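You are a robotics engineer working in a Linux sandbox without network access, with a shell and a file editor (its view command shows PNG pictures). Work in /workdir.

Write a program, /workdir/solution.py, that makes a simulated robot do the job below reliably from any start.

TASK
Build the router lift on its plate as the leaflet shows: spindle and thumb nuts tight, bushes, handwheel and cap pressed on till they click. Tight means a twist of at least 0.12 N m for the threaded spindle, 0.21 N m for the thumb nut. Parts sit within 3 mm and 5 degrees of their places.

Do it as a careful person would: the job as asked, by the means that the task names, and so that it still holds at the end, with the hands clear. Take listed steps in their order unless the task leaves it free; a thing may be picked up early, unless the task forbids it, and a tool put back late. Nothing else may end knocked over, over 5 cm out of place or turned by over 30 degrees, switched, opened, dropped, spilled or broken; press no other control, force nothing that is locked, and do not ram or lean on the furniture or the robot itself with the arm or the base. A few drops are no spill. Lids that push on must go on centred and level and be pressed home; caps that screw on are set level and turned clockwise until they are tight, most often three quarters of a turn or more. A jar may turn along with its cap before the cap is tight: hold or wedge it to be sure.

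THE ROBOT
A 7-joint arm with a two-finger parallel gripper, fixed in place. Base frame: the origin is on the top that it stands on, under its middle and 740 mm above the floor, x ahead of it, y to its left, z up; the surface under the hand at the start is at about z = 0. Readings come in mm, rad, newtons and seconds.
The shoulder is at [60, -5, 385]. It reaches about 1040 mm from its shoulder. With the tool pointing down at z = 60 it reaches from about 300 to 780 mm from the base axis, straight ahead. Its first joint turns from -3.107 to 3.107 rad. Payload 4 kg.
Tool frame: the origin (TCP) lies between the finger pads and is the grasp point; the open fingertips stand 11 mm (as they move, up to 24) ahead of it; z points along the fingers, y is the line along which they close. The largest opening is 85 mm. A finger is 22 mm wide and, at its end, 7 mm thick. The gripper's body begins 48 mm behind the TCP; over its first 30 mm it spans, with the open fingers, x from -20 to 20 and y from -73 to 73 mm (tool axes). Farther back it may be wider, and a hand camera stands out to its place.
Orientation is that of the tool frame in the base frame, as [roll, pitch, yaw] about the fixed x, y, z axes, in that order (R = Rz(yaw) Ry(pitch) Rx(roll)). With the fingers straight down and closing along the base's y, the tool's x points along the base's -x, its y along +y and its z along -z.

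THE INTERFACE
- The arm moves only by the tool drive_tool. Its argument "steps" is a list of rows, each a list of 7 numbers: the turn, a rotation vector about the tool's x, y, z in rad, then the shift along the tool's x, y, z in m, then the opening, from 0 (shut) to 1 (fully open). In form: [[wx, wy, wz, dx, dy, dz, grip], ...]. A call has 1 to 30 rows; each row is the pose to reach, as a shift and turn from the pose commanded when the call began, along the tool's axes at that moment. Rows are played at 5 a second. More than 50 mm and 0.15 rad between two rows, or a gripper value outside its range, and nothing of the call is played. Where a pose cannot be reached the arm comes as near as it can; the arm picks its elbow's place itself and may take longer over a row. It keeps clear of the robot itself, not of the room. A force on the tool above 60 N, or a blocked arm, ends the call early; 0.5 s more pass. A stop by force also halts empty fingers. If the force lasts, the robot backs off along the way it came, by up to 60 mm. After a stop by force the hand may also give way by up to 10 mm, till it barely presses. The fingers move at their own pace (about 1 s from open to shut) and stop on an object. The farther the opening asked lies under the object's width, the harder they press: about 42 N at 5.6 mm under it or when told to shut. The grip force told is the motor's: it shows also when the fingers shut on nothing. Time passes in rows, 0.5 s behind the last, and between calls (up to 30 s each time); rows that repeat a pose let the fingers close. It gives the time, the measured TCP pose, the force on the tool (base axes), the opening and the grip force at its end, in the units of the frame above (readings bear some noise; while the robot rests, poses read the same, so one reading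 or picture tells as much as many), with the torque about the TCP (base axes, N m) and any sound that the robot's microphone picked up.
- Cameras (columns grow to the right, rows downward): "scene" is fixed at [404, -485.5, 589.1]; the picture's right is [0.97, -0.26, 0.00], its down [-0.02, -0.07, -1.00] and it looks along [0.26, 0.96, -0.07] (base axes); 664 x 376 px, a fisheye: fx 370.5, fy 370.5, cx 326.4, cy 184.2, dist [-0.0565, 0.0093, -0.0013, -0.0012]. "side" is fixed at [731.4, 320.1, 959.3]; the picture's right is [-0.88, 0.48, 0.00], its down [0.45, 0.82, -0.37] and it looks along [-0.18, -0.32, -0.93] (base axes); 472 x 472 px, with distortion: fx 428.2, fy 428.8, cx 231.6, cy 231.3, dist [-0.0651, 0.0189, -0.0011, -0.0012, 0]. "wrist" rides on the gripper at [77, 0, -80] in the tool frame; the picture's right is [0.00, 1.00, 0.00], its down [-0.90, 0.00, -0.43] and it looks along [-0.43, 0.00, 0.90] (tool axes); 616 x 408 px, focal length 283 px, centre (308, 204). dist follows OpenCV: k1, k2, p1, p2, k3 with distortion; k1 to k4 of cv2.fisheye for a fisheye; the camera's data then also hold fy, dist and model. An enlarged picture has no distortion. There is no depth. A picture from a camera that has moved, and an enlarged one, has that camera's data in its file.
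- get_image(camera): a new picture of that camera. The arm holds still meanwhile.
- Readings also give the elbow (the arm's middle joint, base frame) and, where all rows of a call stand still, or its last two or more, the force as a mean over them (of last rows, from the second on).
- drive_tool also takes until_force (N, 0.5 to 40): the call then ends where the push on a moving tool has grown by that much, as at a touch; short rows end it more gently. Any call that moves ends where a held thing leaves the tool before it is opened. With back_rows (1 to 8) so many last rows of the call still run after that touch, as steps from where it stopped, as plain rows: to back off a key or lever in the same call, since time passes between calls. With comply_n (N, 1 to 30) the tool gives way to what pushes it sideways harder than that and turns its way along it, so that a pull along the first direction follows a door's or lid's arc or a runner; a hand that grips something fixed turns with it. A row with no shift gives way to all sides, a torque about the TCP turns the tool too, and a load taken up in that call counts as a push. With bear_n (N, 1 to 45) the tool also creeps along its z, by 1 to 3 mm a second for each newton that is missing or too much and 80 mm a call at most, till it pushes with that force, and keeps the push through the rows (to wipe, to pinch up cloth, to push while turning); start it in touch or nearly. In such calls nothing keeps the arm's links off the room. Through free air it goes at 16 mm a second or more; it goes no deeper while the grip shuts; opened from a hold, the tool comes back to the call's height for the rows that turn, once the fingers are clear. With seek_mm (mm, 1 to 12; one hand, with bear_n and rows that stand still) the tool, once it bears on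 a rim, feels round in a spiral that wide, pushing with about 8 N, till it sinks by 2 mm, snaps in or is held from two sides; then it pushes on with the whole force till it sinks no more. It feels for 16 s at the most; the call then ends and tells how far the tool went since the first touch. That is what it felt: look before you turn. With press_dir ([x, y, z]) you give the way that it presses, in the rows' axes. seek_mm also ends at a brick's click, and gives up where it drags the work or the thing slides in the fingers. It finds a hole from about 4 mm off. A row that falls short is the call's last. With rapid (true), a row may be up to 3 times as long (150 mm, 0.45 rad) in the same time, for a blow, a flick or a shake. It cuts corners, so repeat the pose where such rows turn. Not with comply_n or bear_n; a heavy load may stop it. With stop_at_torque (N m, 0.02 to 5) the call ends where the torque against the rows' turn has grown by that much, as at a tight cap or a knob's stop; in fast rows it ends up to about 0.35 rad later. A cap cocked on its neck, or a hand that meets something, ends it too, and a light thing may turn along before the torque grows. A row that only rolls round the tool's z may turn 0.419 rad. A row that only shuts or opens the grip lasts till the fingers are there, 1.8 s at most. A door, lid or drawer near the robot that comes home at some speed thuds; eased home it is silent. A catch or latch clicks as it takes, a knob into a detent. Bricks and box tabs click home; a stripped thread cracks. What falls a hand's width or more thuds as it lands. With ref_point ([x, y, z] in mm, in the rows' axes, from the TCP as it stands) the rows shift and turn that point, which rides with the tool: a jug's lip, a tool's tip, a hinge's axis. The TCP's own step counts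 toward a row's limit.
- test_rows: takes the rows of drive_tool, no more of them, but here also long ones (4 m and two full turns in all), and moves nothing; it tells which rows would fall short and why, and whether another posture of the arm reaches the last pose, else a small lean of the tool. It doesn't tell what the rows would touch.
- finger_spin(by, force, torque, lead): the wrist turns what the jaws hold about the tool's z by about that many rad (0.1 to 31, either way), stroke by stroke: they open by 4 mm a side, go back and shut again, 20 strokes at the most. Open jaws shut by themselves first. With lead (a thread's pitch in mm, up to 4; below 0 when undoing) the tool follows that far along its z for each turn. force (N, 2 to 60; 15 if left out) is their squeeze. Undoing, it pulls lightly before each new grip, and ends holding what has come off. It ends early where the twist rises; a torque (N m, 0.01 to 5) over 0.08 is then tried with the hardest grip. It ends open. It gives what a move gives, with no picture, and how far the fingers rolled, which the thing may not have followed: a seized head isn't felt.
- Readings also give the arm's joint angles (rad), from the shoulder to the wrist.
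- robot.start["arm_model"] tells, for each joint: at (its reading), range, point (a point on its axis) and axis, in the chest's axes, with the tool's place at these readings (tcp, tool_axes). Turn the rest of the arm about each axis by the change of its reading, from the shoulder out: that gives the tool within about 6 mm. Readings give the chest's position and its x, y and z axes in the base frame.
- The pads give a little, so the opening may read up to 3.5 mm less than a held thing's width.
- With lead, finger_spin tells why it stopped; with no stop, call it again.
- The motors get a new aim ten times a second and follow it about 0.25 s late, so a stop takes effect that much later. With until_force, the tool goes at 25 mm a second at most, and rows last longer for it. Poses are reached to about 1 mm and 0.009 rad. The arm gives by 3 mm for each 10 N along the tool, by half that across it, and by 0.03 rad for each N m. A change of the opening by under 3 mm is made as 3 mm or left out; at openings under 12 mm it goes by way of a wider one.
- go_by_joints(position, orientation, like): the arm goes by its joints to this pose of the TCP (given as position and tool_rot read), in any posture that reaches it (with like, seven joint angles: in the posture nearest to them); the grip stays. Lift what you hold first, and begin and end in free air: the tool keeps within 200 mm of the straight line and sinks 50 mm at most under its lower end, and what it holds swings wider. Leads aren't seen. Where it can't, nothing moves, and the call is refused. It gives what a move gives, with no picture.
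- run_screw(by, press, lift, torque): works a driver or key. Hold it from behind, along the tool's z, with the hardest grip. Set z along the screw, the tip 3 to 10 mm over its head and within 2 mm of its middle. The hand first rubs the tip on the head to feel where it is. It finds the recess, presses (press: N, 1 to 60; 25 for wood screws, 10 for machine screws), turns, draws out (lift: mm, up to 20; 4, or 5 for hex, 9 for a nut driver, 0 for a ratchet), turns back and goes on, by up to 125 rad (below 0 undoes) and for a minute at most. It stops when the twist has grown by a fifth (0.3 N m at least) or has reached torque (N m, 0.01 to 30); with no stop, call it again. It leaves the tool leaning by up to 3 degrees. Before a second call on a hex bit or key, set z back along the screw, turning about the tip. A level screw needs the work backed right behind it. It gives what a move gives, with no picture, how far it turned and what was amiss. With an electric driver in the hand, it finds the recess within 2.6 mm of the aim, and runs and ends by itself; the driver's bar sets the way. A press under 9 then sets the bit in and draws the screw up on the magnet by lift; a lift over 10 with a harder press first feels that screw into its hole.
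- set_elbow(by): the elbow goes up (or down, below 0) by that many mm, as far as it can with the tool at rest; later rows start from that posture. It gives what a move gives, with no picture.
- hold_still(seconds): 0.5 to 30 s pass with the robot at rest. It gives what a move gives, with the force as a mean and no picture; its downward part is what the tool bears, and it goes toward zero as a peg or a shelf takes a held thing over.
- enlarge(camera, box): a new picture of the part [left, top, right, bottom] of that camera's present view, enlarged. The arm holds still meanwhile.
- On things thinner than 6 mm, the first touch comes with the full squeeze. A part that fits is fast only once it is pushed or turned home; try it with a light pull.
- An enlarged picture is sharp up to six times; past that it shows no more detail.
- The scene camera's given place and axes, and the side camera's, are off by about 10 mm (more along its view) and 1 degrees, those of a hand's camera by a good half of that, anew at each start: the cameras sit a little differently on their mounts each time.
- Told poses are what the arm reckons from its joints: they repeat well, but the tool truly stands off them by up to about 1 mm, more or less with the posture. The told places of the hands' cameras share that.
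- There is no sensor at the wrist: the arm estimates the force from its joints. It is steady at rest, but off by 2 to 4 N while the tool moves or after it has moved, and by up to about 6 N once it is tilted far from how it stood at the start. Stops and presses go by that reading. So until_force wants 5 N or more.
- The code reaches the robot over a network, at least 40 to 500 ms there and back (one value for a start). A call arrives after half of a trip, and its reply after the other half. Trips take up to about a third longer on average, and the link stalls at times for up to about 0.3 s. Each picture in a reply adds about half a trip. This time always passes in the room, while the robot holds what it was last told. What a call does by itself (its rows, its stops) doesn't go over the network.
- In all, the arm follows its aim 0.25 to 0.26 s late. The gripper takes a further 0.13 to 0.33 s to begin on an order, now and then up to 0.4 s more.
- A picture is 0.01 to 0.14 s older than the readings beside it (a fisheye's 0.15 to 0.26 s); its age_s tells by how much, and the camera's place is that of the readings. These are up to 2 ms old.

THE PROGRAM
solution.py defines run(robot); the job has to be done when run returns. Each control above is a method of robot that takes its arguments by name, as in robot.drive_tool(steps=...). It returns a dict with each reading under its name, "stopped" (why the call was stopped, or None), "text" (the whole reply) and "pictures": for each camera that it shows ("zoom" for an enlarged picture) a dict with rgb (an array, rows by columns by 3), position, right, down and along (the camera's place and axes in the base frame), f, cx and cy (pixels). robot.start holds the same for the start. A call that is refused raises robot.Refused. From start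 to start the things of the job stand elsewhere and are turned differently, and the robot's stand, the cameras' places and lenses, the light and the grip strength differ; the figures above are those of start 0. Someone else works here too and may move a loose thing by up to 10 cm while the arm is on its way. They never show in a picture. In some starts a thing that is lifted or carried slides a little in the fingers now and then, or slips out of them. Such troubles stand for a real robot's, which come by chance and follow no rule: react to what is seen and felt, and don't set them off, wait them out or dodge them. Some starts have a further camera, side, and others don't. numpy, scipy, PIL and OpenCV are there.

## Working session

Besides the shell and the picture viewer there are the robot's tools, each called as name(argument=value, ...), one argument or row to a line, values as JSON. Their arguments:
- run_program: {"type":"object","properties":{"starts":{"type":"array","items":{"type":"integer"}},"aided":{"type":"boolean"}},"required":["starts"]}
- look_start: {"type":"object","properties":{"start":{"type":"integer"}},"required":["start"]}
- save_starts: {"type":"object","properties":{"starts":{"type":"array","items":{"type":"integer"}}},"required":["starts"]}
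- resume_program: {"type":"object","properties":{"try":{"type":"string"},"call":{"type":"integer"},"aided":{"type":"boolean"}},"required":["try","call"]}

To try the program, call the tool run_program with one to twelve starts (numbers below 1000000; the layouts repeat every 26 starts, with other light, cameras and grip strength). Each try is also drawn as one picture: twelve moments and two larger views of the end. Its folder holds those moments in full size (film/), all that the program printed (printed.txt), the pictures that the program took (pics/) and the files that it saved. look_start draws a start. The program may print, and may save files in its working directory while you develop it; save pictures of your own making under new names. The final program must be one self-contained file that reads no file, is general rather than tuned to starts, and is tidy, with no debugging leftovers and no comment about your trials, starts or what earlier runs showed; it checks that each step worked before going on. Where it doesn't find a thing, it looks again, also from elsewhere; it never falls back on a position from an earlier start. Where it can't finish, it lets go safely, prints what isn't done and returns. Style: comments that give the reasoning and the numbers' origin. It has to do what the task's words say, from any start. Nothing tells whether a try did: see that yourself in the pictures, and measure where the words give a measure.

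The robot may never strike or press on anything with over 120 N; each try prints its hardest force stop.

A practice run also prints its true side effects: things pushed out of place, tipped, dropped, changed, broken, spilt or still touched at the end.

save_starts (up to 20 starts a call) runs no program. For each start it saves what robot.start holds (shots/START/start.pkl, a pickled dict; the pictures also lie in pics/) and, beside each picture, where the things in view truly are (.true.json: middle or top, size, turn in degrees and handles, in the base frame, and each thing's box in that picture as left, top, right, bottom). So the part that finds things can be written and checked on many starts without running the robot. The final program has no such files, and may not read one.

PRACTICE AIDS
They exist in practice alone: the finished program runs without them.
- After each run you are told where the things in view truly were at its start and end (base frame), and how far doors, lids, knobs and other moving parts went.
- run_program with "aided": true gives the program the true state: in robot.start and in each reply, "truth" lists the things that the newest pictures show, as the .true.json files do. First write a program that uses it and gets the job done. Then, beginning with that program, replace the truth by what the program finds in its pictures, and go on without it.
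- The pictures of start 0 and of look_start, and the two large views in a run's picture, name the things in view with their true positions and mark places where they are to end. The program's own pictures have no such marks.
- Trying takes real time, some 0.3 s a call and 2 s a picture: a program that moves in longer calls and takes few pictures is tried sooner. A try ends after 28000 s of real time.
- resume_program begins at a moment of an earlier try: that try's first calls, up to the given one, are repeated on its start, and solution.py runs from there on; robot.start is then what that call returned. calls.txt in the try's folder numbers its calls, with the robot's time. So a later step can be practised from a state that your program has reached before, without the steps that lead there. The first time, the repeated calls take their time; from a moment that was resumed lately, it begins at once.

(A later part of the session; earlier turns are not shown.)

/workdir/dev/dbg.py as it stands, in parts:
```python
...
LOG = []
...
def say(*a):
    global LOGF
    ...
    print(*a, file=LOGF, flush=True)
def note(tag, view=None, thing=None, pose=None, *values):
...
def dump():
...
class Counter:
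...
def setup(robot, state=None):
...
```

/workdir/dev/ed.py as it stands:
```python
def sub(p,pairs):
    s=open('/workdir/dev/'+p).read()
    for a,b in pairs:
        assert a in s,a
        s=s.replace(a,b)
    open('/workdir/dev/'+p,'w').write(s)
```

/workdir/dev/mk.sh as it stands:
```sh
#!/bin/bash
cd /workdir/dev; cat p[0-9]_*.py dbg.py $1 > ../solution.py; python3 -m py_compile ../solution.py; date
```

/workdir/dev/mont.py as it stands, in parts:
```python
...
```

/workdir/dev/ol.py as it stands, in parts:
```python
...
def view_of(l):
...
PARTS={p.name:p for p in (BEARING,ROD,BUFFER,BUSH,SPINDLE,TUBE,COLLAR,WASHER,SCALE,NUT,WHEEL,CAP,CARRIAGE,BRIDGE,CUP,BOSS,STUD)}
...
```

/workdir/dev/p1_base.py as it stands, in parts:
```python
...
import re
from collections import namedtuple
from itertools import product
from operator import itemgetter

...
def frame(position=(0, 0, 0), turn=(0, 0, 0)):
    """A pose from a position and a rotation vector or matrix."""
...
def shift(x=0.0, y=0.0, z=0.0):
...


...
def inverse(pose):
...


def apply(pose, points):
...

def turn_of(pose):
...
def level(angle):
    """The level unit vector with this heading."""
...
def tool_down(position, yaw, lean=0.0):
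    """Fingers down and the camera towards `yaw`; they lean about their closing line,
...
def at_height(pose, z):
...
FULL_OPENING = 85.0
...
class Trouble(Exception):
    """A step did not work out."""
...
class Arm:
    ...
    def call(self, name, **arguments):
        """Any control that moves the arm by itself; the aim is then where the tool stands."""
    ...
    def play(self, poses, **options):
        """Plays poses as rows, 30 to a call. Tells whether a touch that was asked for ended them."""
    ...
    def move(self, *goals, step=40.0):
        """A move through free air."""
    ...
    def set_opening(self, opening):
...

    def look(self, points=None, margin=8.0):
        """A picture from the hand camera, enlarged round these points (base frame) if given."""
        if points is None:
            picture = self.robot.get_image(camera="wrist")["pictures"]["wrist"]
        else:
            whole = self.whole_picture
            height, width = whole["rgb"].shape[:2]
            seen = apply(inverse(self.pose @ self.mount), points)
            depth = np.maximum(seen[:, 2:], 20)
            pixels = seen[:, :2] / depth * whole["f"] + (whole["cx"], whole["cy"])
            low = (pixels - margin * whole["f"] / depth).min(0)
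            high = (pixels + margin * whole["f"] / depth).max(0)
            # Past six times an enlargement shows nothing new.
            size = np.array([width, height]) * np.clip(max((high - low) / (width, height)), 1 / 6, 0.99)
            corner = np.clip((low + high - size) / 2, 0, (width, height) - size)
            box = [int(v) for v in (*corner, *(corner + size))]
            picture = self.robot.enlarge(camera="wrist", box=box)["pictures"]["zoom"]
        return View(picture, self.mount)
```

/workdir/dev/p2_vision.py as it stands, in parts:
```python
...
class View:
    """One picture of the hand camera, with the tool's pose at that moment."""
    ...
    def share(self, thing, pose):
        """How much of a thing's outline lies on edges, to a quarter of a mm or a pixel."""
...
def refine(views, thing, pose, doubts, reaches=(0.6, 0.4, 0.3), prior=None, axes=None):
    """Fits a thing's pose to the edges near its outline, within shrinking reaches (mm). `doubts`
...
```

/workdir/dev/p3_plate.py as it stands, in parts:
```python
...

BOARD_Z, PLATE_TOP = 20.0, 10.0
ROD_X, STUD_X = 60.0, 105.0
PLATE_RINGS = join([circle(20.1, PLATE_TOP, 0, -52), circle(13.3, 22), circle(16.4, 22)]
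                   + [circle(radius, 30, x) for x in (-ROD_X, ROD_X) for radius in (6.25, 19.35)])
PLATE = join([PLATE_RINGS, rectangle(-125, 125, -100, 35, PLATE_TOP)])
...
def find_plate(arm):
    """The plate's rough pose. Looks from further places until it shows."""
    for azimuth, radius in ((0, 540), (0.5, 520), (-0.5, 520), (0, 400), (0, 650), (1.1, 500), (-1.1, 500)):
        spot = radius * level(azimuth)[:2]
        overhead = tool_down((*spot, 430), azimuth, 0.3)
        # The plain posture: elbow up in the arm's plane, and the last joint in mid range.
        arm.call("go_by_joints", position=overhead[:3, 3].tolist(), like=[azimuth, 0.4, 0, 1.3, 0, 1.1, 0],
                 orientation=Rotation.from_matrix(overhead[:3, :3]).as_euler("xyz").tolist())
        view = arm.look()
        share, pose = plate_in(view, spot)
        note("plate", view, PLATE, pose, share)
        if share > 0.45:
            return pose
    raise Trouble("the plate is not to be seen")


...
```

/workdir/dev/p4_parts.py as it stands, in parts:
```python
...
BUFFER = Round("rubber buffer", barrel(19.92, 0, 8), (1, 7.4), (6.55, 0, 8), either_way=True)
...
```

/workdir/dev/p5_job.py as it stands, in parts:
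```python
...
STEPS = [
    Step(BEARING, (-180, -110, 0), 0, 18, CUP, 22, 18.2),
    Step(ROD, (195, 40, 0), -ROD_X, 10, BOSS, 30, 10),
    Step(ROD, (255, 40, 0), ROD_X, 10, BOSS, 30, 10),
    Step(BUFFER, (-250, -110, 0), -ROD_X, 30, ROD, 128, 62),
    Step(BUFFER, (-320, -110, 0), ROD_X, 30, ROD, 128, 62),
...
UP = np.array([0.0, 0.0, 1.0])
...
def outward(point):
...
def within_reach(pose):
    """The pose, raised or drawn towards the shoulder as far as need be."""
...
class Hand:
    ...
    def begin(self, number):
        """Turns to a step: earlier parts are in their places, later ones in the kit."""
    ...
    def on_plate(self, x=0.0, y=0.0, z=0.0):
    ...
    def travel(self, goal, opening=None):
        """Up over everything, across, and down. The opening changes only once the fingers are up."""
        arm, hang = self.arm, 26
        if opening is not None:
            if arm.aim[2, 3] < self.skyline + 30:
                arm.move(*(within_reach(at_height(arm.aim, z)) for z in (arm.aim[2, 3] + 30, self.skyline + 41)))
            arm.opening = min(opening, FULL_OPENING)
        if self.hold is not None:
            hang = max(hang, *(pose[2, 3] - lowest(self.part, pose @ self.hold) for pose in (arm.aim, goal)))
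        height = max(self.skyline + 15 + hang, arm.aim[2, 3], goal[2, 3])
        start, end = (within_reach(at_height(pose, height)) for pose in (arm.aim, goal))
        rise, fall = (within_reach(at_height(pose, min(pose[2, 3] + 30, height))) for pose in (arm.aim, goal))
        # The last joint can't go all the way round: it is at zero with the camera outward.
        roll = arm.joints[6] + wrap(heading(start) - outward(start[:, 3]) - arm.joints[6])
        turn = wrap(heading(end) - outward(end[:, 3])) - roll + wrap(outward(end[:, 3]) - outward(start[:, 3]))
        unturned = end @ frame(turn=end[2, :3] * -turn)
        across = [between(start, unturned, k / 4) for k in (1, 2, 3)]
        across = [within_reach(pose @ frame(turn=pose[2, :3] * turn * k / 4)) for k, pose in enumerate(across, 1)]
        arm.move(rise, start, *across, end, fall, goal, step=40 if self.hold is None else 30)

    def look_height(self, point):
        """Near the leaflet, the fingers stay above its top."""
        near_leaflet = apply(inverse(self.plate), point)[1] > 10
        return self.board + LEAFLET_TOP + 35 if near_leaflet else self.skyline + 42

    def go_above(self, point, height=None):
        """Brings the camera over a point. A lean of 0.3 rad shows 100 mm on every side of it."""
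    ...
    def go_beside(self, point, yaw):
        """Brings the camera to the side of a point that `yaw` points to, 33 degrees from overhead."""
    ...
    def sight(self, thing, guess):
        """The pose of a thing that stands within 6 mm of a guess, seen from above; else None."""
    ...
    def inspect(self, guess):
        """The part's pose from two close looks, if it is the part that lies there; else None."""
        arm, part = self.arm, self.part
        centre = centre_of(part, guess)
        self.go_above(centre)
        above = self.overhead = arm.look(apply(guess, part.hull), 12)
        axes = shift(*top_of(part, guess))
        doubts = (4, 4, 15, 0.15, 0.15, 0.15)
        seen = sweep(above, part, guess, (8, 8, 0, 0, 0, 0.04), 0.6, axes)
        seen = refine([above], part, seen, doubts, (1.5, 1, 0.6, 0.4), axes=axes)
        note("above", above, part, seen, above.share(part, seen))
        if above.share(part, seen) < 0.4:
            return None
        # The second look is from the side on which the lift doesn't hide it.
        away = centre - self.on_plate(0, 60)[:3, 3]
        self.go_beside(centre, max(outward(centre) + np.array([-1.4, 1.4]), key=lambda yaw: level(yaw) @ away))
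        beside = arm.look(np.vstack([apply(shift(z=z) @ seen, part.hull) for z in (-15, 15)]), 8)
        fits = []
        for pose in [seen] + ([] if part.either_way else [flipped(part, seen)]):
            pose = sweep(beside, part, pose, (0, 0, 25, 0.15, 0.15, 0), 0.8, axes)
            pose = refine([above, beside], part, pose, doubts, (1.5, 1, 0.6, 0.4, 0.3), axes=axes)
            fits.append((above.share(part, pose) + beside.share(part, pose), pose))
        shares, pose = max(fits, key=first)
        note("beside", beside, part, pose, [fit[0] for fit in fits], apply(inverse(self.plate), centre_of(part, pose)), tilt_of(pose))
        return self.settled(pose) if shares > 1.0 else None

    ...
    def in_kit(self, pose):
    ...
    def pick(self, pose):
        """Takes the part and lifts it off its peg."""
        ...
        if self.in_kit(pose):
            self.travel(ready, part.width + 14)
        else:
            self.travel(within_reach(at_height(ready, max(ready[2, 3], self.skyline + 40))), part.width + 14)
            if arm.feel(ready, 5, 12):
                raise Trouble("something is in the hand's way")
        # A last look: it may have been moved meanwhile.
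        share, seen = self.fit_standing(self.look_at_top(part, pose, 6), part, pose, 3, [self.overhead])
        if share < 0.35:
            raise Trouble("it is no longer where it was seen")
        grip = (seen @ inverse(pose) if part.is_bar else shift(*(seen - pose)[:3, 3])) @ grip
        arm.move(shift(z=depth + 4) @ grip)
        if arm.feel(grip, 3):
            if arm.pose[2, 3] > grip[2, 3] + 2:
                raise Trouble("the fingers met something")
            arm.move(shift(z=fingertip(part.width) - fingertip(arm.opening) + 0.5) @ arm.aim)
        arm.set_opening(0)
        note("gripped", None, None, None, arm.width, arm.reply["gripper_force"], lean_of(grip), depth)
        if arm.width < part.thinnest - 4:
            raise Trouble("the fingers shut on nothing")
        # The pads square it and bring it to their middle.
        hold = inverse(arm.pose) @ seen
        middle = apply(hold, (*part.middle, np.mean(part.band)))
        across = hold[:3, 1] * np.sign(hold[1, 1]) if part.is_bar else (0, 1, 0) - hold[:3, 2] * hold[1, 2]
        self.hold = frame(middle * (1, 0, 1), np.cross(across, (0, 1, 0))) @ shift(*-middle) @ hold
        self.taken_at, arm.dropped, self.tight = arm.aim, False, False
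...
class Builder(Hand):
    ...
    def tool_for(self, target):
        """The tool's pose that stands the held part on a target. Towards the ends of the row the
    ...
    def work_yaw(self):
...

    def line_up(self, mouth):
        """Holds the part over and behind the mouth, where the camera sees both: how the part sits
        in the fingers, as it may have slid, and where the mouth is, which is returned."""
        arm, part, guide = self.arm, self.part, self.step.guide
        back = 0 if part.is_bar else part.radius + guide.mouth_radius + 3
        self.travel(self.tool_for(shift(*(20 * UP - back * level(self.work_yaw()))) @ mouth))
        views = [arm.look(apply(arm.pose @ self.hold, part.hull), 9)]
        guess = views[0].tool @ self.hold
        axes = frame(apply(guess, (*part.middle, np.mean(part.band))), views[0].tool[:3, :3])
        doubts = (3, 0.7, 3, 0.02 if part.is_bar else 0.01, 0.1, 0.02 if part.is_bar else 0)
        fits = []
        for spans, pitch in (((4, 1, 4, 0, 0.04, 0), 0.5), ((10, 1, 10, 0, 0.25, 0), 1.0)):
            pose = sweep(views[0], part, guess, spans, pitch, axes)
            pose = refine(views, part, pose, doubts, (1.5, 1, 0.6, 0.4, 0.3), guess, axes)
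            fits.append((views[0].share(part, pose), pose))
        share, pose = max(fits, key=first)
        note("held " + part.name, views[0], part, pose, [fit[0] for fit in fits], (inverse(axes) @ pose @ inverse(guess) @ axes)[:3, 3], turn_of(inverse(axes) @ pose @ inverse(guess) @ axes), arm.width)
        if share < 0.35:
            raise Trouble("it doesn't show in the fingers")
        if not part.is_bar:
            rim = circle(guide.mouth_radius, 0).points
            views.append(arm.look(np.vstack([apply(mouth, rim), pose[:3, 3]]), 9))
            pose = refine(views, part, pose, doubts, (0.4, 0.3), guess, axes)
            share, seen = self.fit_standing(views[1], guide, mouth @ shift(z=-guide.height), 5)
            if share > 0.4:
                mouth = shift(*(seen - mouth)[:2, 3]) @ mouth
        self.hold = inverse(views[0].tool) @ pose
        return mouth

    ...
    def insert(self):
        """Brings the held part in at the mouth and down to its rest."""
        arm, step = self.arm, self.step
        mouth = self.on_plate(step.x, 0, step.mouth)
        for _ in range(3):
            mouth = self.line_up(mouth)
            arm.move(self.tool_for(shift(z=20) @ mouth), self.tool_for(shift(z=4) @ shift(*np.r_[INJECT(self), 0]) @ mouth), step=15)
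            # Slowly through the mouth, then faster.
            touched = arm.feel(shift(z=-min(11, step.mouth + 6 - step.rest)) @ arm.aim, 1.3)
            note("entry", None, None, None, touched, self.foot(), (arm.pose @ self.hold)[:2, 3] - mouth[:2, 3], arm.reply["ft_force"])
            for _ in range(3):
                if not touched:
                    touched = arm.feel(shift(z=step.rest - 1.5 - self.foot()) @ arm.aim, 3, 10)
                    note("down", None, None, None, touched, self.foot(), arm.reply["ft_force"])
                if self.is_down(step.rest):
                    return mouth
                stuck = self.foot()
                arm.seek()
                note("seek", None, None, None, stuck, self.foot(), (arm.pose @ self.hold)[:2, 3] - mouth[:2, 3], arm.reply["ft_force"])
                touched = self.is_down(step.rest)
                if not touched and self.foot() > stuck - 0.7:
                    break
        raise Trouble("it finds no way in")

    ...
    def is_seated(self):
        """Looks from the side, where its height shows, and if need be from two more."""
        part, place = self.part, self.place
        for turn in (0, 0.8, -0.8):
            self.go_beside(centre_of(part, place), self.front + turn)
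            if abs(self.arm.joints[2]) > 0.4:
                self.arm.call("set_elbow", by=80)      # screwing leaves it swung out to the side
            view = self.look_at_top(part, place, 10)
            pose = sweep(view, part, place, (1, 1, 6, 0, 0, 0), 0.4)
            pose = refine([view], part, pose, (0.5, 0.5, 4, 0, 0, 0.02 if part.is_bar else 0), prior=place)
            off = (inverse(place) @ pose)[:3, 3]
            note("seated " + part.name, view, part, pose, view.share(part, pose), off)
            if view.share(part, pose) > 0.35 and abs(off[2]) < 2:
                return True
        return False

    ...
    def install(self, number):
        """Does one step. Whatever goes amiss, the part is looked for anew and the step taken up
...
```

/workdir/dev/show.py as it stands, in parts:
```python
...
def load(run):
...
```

View /workdir/tmp/m.png

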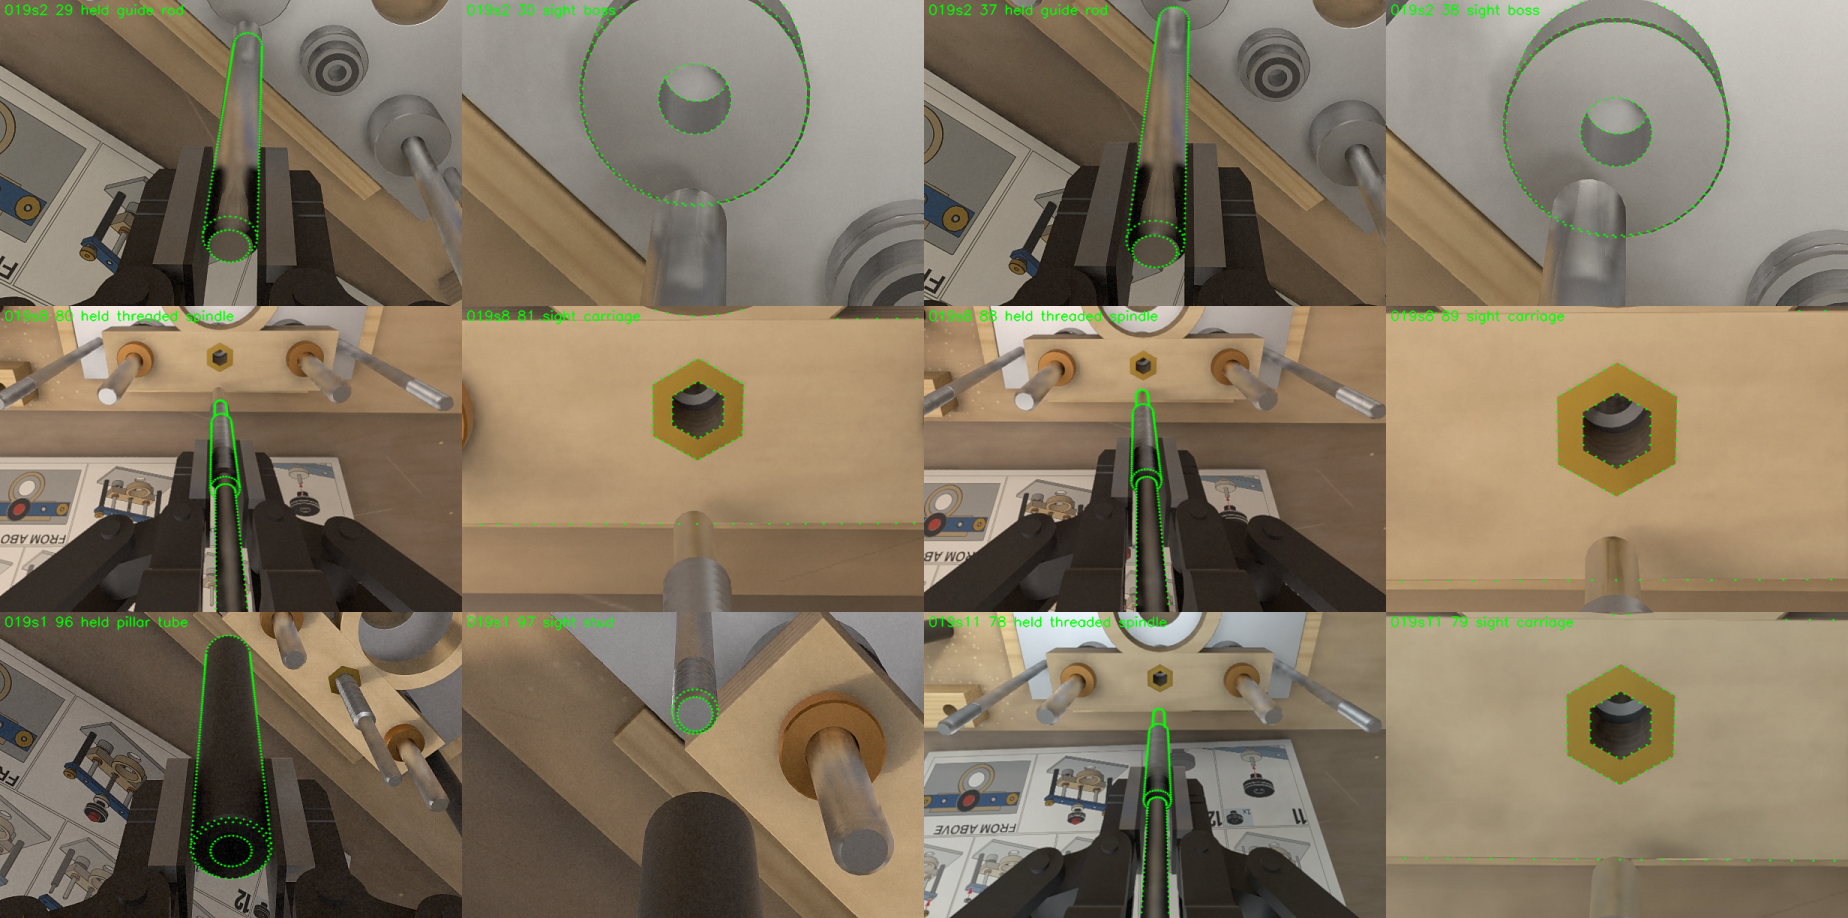

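```bash
cd /workdir/dev; cat > h1.py <<'E'
exec(open('ol.py').read())
for run in ['019s0','019s1','019s2','019s6','019s8','019s11','019s30']:
    L=load(run)
    for k,l in enumerate(L):
        if not l['tag'].startswith('held'): continue
        part=PARTS[l['tag'][5:]]; v=view_of(l); pose=l['pose']; _,dt,dr,w=l['values']
        R=v.tool[:3,:3]; m=apply(pose,(*part.middle,np.mean(part.band)))
        axes=frame(m-R@dt,R); guess=axes@inverse(frame(dt,dr))@inverse(axes)@pose
        doubts = (3, 0.7, 3, 0.02 if part.is_bar else 0.01, 0.1, 0.02 if part.is_bar else 0)
        p=refine([v],part,guess,np.array(doubts)*(0.3,1,0.3,1,0.1,1),(1,0.6,0.4,0.3),guess,axes)
        d=inverse(axes)@p@inverse(guess)@axes
        foot=R.T@(p[:3,3]-pose[:3,3])
        if np.linalg.norm(foot)>0.7 or v.share(part,p)<v.share(part,pose)-0.05: print(run,k,part.name,'old',round(v.share(part,pose),2),dt.round(1),dr.round(3),'new',round(v.share(part,p),2),d[:3,3].round(1),turn_of(d).round(3),'foot',foot.round(1))
E
python3 h1.py; python3 -c "
import pickle;s=pickle.load(open(__import__('glob').glob('/workdir/shots/*/start.pkl')[0],'rb'));print(s['arm_model'])"
```

```text
019s1 96 pillar tube old 0.73 [-3.3 -0.1  3.1] [-0.     0.028  0.   ] new 0.68 [ 0.  -0.3 -0.1] [-0.002  0.003  0.   ] foot [ 0.9 -0.  -3.2]
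019s2 29 guide rod old 0.65 [-4.1 -0.5  3.9] [-0.007 -0.021 -0.   ] new 0.65 [ 0.4  0.1 -0.2] [ 0.     0.004 -0.   ] foot [ 7.2 -0.1 -4.1]
019s2 37 guide rod old 0.69 [ 1.3  0.  -1.7] [0.002 0.065 0.   ] new 0.64 [-0.4  0.  -0.7] [ 0.001  0.008 -0.   ] foot [-7.7  0.1  1.1]
019s2 86 threaded spindle old 0.57 [0.4 0.  1. ] [0.008 0.003 0.   ] new 0.56 [0.3 0.  0.1] [ 0.008  0.007 -0.   ] foot [ 0.3  0.  -0.8]
019s2 187 hub cap old 0.88 [ 0.8  0.1 -1.5] [-0.     0.007 -0.   ] new 0.81 [ 0.4  0.  -1.1] [ 0.001 -0.001 -0.   ] foot [-0.5 -0.1  0.5]
019s6 47 rubber buffer old 0.48 [-4.2  0.1  6. ] [-0.    -0.116 -0.   ] new 0.49 [-0.4 -0.2  0.5] [ 0.001 -0.002 -0.   ] foot [ 4.3 -0.3 -5.5]
019s6 52 rubber buffer old 0.62 [-3.5 -0.5  3.6] [-0.002 -0.085  0.   ] new 0.5 [-0.2  0.  -0.5] [-0.002 -0.007 -0.   ] foot [ 3.6  0.6 -4.1]
019s6 67 rubber buffer old 0.5 [-4.8  0.1  6.1] [-0.004 -0.08   0.   ] new 0.47 [-0.3  0.   0.3] [-0.002 -0.001  0.   ] foot [ 4.9 -0.1 -5.8]
019s6 72 rubber buffer old 0.59 [-3.1 -0.5  3.8] [-0.002 -0.172  0.   ] new 0.41 [ 0.3 -0.1 -0.3] [-0.003 -0.004  0.   ] foot [ 4.1  0.3 -4. ]
019s6 77 rubber buffer old 0.59 [-0.3 -0.   0.4] [-0.003 -0.038  0.   ] new 0.51 [ 0.4  0.  -0.5] [-0.002 -0.007  0.   ] foot [ 0.8  0.  -0.8]
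019s6 87 rubber buffer old 0.49 [-4.2  0.1  6.1] [-0.002 -0.12  -0.   ] new 0.42 [-0.1 -0.1  0.3] [-0.002 -0.002  0.   ] foot [ 4.6 -0.2 -5.8]
019s6 92 rubber buffer old 0.59 [-3.9 -0.6  4.2] [-0.003 -0.046  0.   ] new 0.5 [ 0.2  0.  -0.4] [-0.002 -0.008  0.   ] foot [ 4.3  0.6 -4.5]
019s6 99 rubber buffer old 0.47 [-0.6 -0.   5.4] [-0.002 -0.091 -0.   ] new 0.3 [ 0.   0.1 -0.3] [-0.001 -0.002  0.   ] foot [ 1.   0.1 -5.7]
019s6 109 rubber buffer old 0.51 [-4.5  0.1  5.7] [-0.003 -0.068 -0.   ] new 0.47 [-0.6 -0.4  0.8] [ 0.001 -0.004 -0.   ] foot [ 4.2 -0.5 -4.9]
019s6 114 rubber buffer old 0.52 [-2.8 -0.5  3.4] [-0.001 -0.167 -0.   ] new 0.36 [ 0.2 -0.1 -0. ] [ 0.001 -0.007  0.   ] foot [ 3.7  0.4 -3.3]
019s6 119 rubber buffer old 0.56 [-0.3 -0.1  0.2] [-0.004 -0.043  0.   ] new 0.54 [ 0.1 -0.1 -0.4] [-0.003 -0.003 -0.   ] foot [ 0.6 -0.  -0.5]
019s6 129 rubber buffer old 0.5 [-4.3  0.   6.6] [-0.002 -0.122  0.   ] new 0.41 [-0.2 -0.1  0.5] [-0.002 -0.001 -0.   ] foot [ 4.7 -0.1 -6. ]
019s6 134 rubber buffer old 0.58 [-3.8 -0.6  3.9] [-0.003 -0.1    0.   ] new 0.5 [-0.2  0.  -0.6] [-0.001 -0.009 -0.   ] foot [ 4.   0.6 -4.4]
019s6 139 rubber buffer old 0.58 [-0.4 -0.   0.5] [-0.003 -0.049 -0.   ] new 0.49 [ 0.3  0.1 -0.5] [-0.003 -0.006  0.   ] foot [ 0.9  0.1 -1. ]
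019s6 151 rubber buffer old 0.48 [-4.3 -0.1  6.2] [ 0.    -0.073  0.   ] new 0.42 [0.1 0.2 0.7] [ 0.    -0.001 -0.   ] foot [ 4.7  0.3 -5.6]
019s6 156 rubber buffer old 0.5 [-0.8  0.1  1.1] [-0.003 -0.069 -0.   ] new 0.37 [ 0.4 -0.  -0.5] [-0.    -0.009  0.   ] foot [ 1.5 -0.1 -1.6]
019s6 165 rubber buffer old 0.43 [-2.1 -0.8  5.8] [ 0.    -0.261  0.   ] new 0.3 [0.1 0.1 0.9] [ 0.    -0.001 -0.   ] foot [ 3.2  0.9 -4.6]
019s6 219 threaded spindle old 0.48 [-0.7 -0.1  2.2] [0.003 0.001 0.   ] new 0.48 [-0.1 -0.   0.5] [0.003 0.002 0.   ] foot [ 0.7  0.  -1.7]
019s8 80 threaded spindle old 0.52 [-4.7  0.6 -0.9] [-0.002 -0.055 -0.   ] new 0.55 [-0.5 -0.   0.6] [0.009 0.006 0.   ] foot [ 9.4 -1.5  1.6]
019s8 88 threaded spindle old 0.52 [ 2.8 -0.5  0.5] [ 0.     0.032 -0.   ] new 0.43 [ 0.7 -0.2 -0.2] [-0.006 -0.003 -0.   ] foot [-5.   0.8 -0.8]
019s11 78 threaded spindle old 0.63 [-2.2 -0.3  3.5] [-0.     0.018  0.   ] new 0.58 [-0.7 -0.3  0.5] [ 0.001  0.005 -0.   ] foot [ 0.4 -0.  -3. ]
019s30 99 threaded spindle old 0.61 [-0.2 -0.1  1.9] [ 0.001  0.005 -0.   ] new 0.58 [ 0.1 -0.1  0.5] [ 0.001  0.008 -0.   ] foot [ 0.5  0.  -1.4]
{'at': [0.44384, 0.3824, -0.24417, 1.7469, 0.10594, 1.02451, 2.41431], 'range': [[-3.05433, 3.05433], [-2.19911, 2.19911], [-3.05433, 3.05433], [0.03491, 2.53073], [-3.05433, 3.05433], [-2.04204, 2.04204], [-3.05433, 3.05433]], 'point': [[60.0, 0.0, -128.3], [62.3, -4.9, 0.0], [135.9, 23.1, 195.2], [202.9, 61.8, 391.0], [332.2, 185.1, 283.4], [399.8, 245.3, 228.4], [399.8, 245.5, 61.0]], 'axis': [[0.0, 0.0, 1.0], [-0.4294, 0.9031, 0.0], [-0.337, -0.1603, -0.9278], [-0.6193, 0.78, 0.0902], [-0.6392, -0.5675, 0.519], [-0.664, 0.7477, -0.0001], [-0.0006, -0.0003, 1.0]], 'slides': [False, False, False, False, False, False, False], 'tcp': [399.8, 245.5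, -81.1], 'tool_axes': [[-1.0, 0.0012, -0.0006], [0.0012, 1.0, 0.0003], [0.0006, 0.0003, -1.0]]}
```

```bash
cd /workdir/dev; cp -r . /tmp/dev_019 2>/dev/null; cat > x1.py <<'E'
from ed import sub
sub('p1_base.py',[
('''    def look(self, points=None, margin=8.0):''','''    def go_plainly(self, goal):
        """Goes by the joints to the plain posture: elbow up in the arm's plane, last joint in mid range."""
        self.call("go_by_joints", position=goal[:3, 3].tolist(), like=[np.arctan2(goal[1, 3], goal[0, 3]), 0.4, 0, 1.3, 0, 1.1, 0],
                  orientation=Rotation.from_matrix(goal[:3, :3]).as_euler("xyz").tolist())

    def survey(self):
        """All that the hand camera sees, twice enlarged and put together from four pictures."""
        height, width = (size // 2 for size in self.whole_picture["rgb"].shape[:2])
        tiles = [[self.robot.enlarge(camera="wrist", box=[x, y, x + width, y + height])["pictures"]["zoom"]
                  for x in (0, width)] for y in (0, height)]
        rgb = np.vstack([np.hstack([tile["rgb"] for tile in row]) for row in tiles])
        return View({**tiles[0][0], "rgb": rgb}, self.mount)

    def look(self, points=None, margin=8.0):'''),
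])
sub('p3_plate.py',[
('''        overhead = tool_down((*spot, 430), azimuth, 0.3)
        # The plain posture: elbow up in the arm's plane, and the last joint in mid range.
        arm.call("go_by_joints", position=overhead[:3, 3].tolist(), like=[azimuth, 0.4, 0, 1.3, 0, 1.1, 0],
                 orientation=Rotation.from_matrix(overhead[:3, :3]).as_euler("xyz").tolist())
''','''        arm.go_plainly(tool_down((*spot, HIGH), azimuth, 0.3))
'''),
('BOARD_Z, PLATE_TOP = 20.0, 10.0\n','BOARD_Z, PLATE_TOP = 20.0, 10.0\n# At this height of the TCP the hand is well above the leaflet, and the camera sees the whole board.\nHIGH = 430.0\n'),
])
sub('p5_job.py',[
('''        arm, hang = self.arm, 26
        if opening is not None:''','''        arm, hang = self.arm, 26
        # Screwing and far leans leave the elbow swung out and the wrist twisted, more and more.
        if self.hold is None and (abs(arm.joints[2]) > 0.5 or abs(arm.joints[4]) > 1.2):
            with suppress(Trouble):
                arm.move(*(within_reach(at_height(arm.aim, z)) for z in (min(arm.aim[2, 3] + 30, HIGH), HIGH)))
            arm.go_plainly(self.lookout())
        if opening is not None:'''),
('''    def look_height(self, point):''','''    def lookout(self, x=0.0):
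        """The tool's pose from which the camera overlooks the board, its picture's long side along it."""
        tilt = tool_down((0, 0, 0), self.front, 0.3)
        return at_height(shift(*(self.on_plate(x, -55)[:3, 3] - apply(tilt, self.arm.mount[:3, 3]))) @ tilt, HIGH)

    def survey(self, x=0.0):
        self.travel(within_reach(self.lookout(x)), FULL_OPENING)
        return self.arm.survey()

    def look_height(self, point):'''),
('''            if abs(self.arm.joints[2]) > 0.4:
                self.arm.call("set_elbow", by=80)      # screwing leaves it swung out to the side
''',''),
('''        arm.set_opening(0)
        note("gripped"''','''        # Off its peg, which keeps it round, the full squeeze would close the rubber's hole by 4 mm.
        arm.set_opening(part.width - 1.8 if part is BUFFER and not self.in_kit(pose) else 0)
        note("gripped"'''),
('''    def line_up(self, mouth):''','''    def line_up(self, mouth, trust):'''),
('''        fits = []
        for spans, pitch in (((4, 1, 4, 0, 0.04, 0), 0.5), ((10, 1, 10, 0, 0.25, 0), 1.0)):''','''        # Bare steel shows faint edges, so a slide is believed only if it fits better by `trust`.
        pose = refine(views, part, guess, np.multiply(doubts, (0.3, 1, 0.3, 1, 0.1, 1)), (1, 0.6, 0.4, 0.3), guess, axes)
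        fits = [(views[0].share(part, pose) + trust, pose)]
        for spans, pitch in (((4, 1, 4, 0, 0.04, 0), 0.5), ((10, 1, 10, 0, 0.25, 0), 1.0)):'''),
('''        if share < 0.35:
            raise Trouble("it doesn't show in the fingers")''','''        if views[0].share(part, pose) < 0.33:
            raise Trouble("it doesn't show in the fingers")'''),
('''        share, pose = max(fits, key=first)
        note("held "''','''        _, pose = max(fits, key=first)
        note("held "'''),
('''            pose = refine(views, part, pose, doubts, (0.4, 0.3), guess, axes)
''','''            pose = refine(views, part, pose, np.multiply(doubts, (0.3, 1, 0.3, 1, 0.2, 1)), (0.4, 0.3), axes=axes)
'''),
('''        for _ in range(3):
            mouth = self.line_up(mouth)''','''        for trust in (0.1, 0.03, 0):
            mouth = self.line_up(mouth, trust)'''),
])
sub('p1_base.py',[('from collections import namedtuple\n','from collections import namedtuple\nfrom contextlib import suppress\n')])
E
python3 x1.py; cat > t10.py <<'E'
import os
START=int(os.getcwd().split('start')[-1].split('_')[0]) if 'start' in os.getcwd() else -1
KS={0:0,1:0,2:0,3:3,4:6,5:6,6:9,8:12,9:12,10:16}
def truth(robot,view_fn):
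    return robot.last_truth
def run(robot):
    robot=Counter(robot)
    arm,b=setup(robot)
    K=KS[START]; rng=np.random.default_rng(START+100)
    try:
        for k in range(K):
            say('STEP',k,STEPS[k].part.name,'call',robot.n); b.install(k)
        order=list(rng.permutation(range(K,20)))
        before=b.survey(); note('survey',before)
        for k in order:
            say('DROP',k,STEPS[k].part.name,'call',robot.n)
            b.begin(K); step=STEPS[k]; b.step,b.part=step,step.part; b.kit=b.where=b.on_plate(*step.kit)
            b.obstacles=np.vstack([apply(b.on_plate(*s.kit),s.part.hull[::3]) for j,s in enumerate(STEPS) if j>=K and j!=k])
            try:
                pose=b.sight(b.part,b.kit)
                if pose is None: say('not in kit'); continue
                b.pick(pose)
                u=rng.random()
                if u<0.25:
                    arm.move(shift(*rng.normal(0,1.0,2),0)@arm.aim); arm.set_opening(b.part.width+14)
                else:
                    mouth=b.on_plate(step.x,0,max(step.mouth,0))
                    back = 0 if b.part.is_bar else b.part.radius + step.guide.mouth_radius + 3
                    got=[]; mv=arm.move; arm.move=lambda *g,step=40: got.append(arm.rows(g,step))
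                    b.travel(b.tool_for(shift(*(20 * UP - back * level(b.work_yaw()))) @ mouth)); arm.move=mv
                    rows=got[-1]; n=int(rng.integers(1,len(rows)-2))
                    pre=max(0,n-10)
                    if pre: arm.play(rows[:pre])
                    st=[inverse(arm.aim)@p for p in rows[pre:n+3]]
                    R=[[*turn_of(s).tolist(),*(s[:3,3]/1000).tolist(),0.0 if i+pre<n else (b.part.width+14)/85] for i,s in enumerate(st)]
                    arm.call('drive_tool',steps=R); arm.opening=b.part.width+14
                    arm.set_opening(b.part.width+14)
                b.hold=None
                say('dropped at',apply(inverse(b.plate),arm.pose[:3,3]).round(0),round(u,2))
            except Trouble as e:
                say('TROUBLE',e); b.hold=None; arm.set_opening(b.part.width+14)
            robot.hold_still(seconds=2)
            after=b.survey(); T=robot.get_image(camera='wrist')['truth']
            note('after',after,None,None,k,None); LOG[-1].update(k=int(k),truth=T,K=K)
            old=getattr(b,'T',None) or robot.start['truth']
            mine=[t for t in T if t['name'].endswith(b.part.name) or b.part.name in t['name']]
            pos=lambda t: np.array(t.get('middle',t.get('top')),float)
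            known=getattr(b,'known',[])
            homes=[apply(b.on_plate(*s.kit),(*s.part.middle,s.part.height/2)) for j,s in enumerate(STEPS) if s.part is b.part and j!=k and j>=K]+[apply(b.on_plate(s.x,0,s.seat),(0,0,s.part.height/2)) for j,s in enumerate(STEPS[:K]) if s.part is b.part]+known
            mine=[t for t in mine if all(np.linalg.norm(pos(t)-h)>6 for h in homes)]
            say('truth',mine)
            if mine:
                c=pos(mine[0]); b.known=known+[c]; r=np.hypot(b.part.radius,b.part.height/2)
                note('zoom',arm.look(c[None],r+30),None,None,k,c)
                try:
                    if 200<np.linalg.norm(c[:2])<850 and c[2]>-50:
                        b.go_above(c); note('near',arm.look(c[None],r+12),None,None,k,c)
                        away = c - b.on_plate(0, 60)[:3, 3]
                        b.go_beside(c, max(outward(c) + np.array([-1.4, 1.4]), key=lambda yaw: level(yaw) @ away)); note('aside',arm.look(c[None],r+15),None,None,k,c)
                except Trouble as e: say('TROUBLE',e)
        print('DONE')
    except Trouble as e: print('FAILED',e)
    finally: dump()
E
./mk.sh t10.py; cat /workdir/shots/0/pics/*wrist*.true.json | head -c 900
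```

```text
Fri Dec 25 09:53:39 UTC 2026
{"time_s": 0.0, "things": [{"name": "lift carriage", "centre": [657.0, -241.0, 31.0], "size": [166.0, 121.0, 22.0], "yaw": 135.0, "tilt": 0, "foot_top_z": [20.0, 42.0], "box": [203, 165, 322, 280]}, {"name": "lift bridge", "centre": [576.0, 53.0, 33.0], "size": [240.0, 32.0, 10.0], "yaw": 135.0, "tilt": 0, "foot_top_z": [28.0, 38.0], "box": [430, 98, 616, 252]}, {"name": "thrust bearing", "centre": [675.0, -102.0, 26.0], "size": [26.0, 26.0, 12.0], "yaw": 135.0, "tilt": 0, "foot_top_z": [20.0, 32.0], "box": [372, 240, 393, 260]}, {"name": "brass collar", "centre": [718.0, -60.0, 29.0], "size": [24.0, 24.0, 18.0], "yaw": 135.0, "tilt": 0, "foot_top_z": [20.0, 38.0], "box": [402, 267, 421, 286]}, {"name": "scale ring", "centre": [456.0, 202.0, 24.0], "size": [40.0, 40.0, 9.0], "yaw": 135.0, "tilt": 0, "foot_top_z": [20.0, 29.0]}, {"name": "guide rod", "centre": [304.0, 57.0, 79.0], "size":
```

```bash
cd /workdir/dev; sed -i "s/pos=lambda t: np.array(t.get('middle',t.get('top')),float)/pos=lambda t: np.array(t['centre'],float)/" t10.py; ./mk.sh t10.py; python3 -c "
import json;print([t['name'] for t in json.load(open(__import__('glob').glob('/workdir/shots/0/pics/*side*.true.json')[0]))['things']])"
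```

```text
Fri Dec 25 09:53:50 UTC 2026
['lift carriage', 'lift bridge', 'thrust bearing', 'brass collar', 'scale ring', 'guide rod', 'rubber buffer', 'pillar tube', 'pillar washer', 'guide rod', 'rubber buffer', 'pillar tube', 'pillar washer', 'threaded spindle', 'handwheel', 'hub cap']
```

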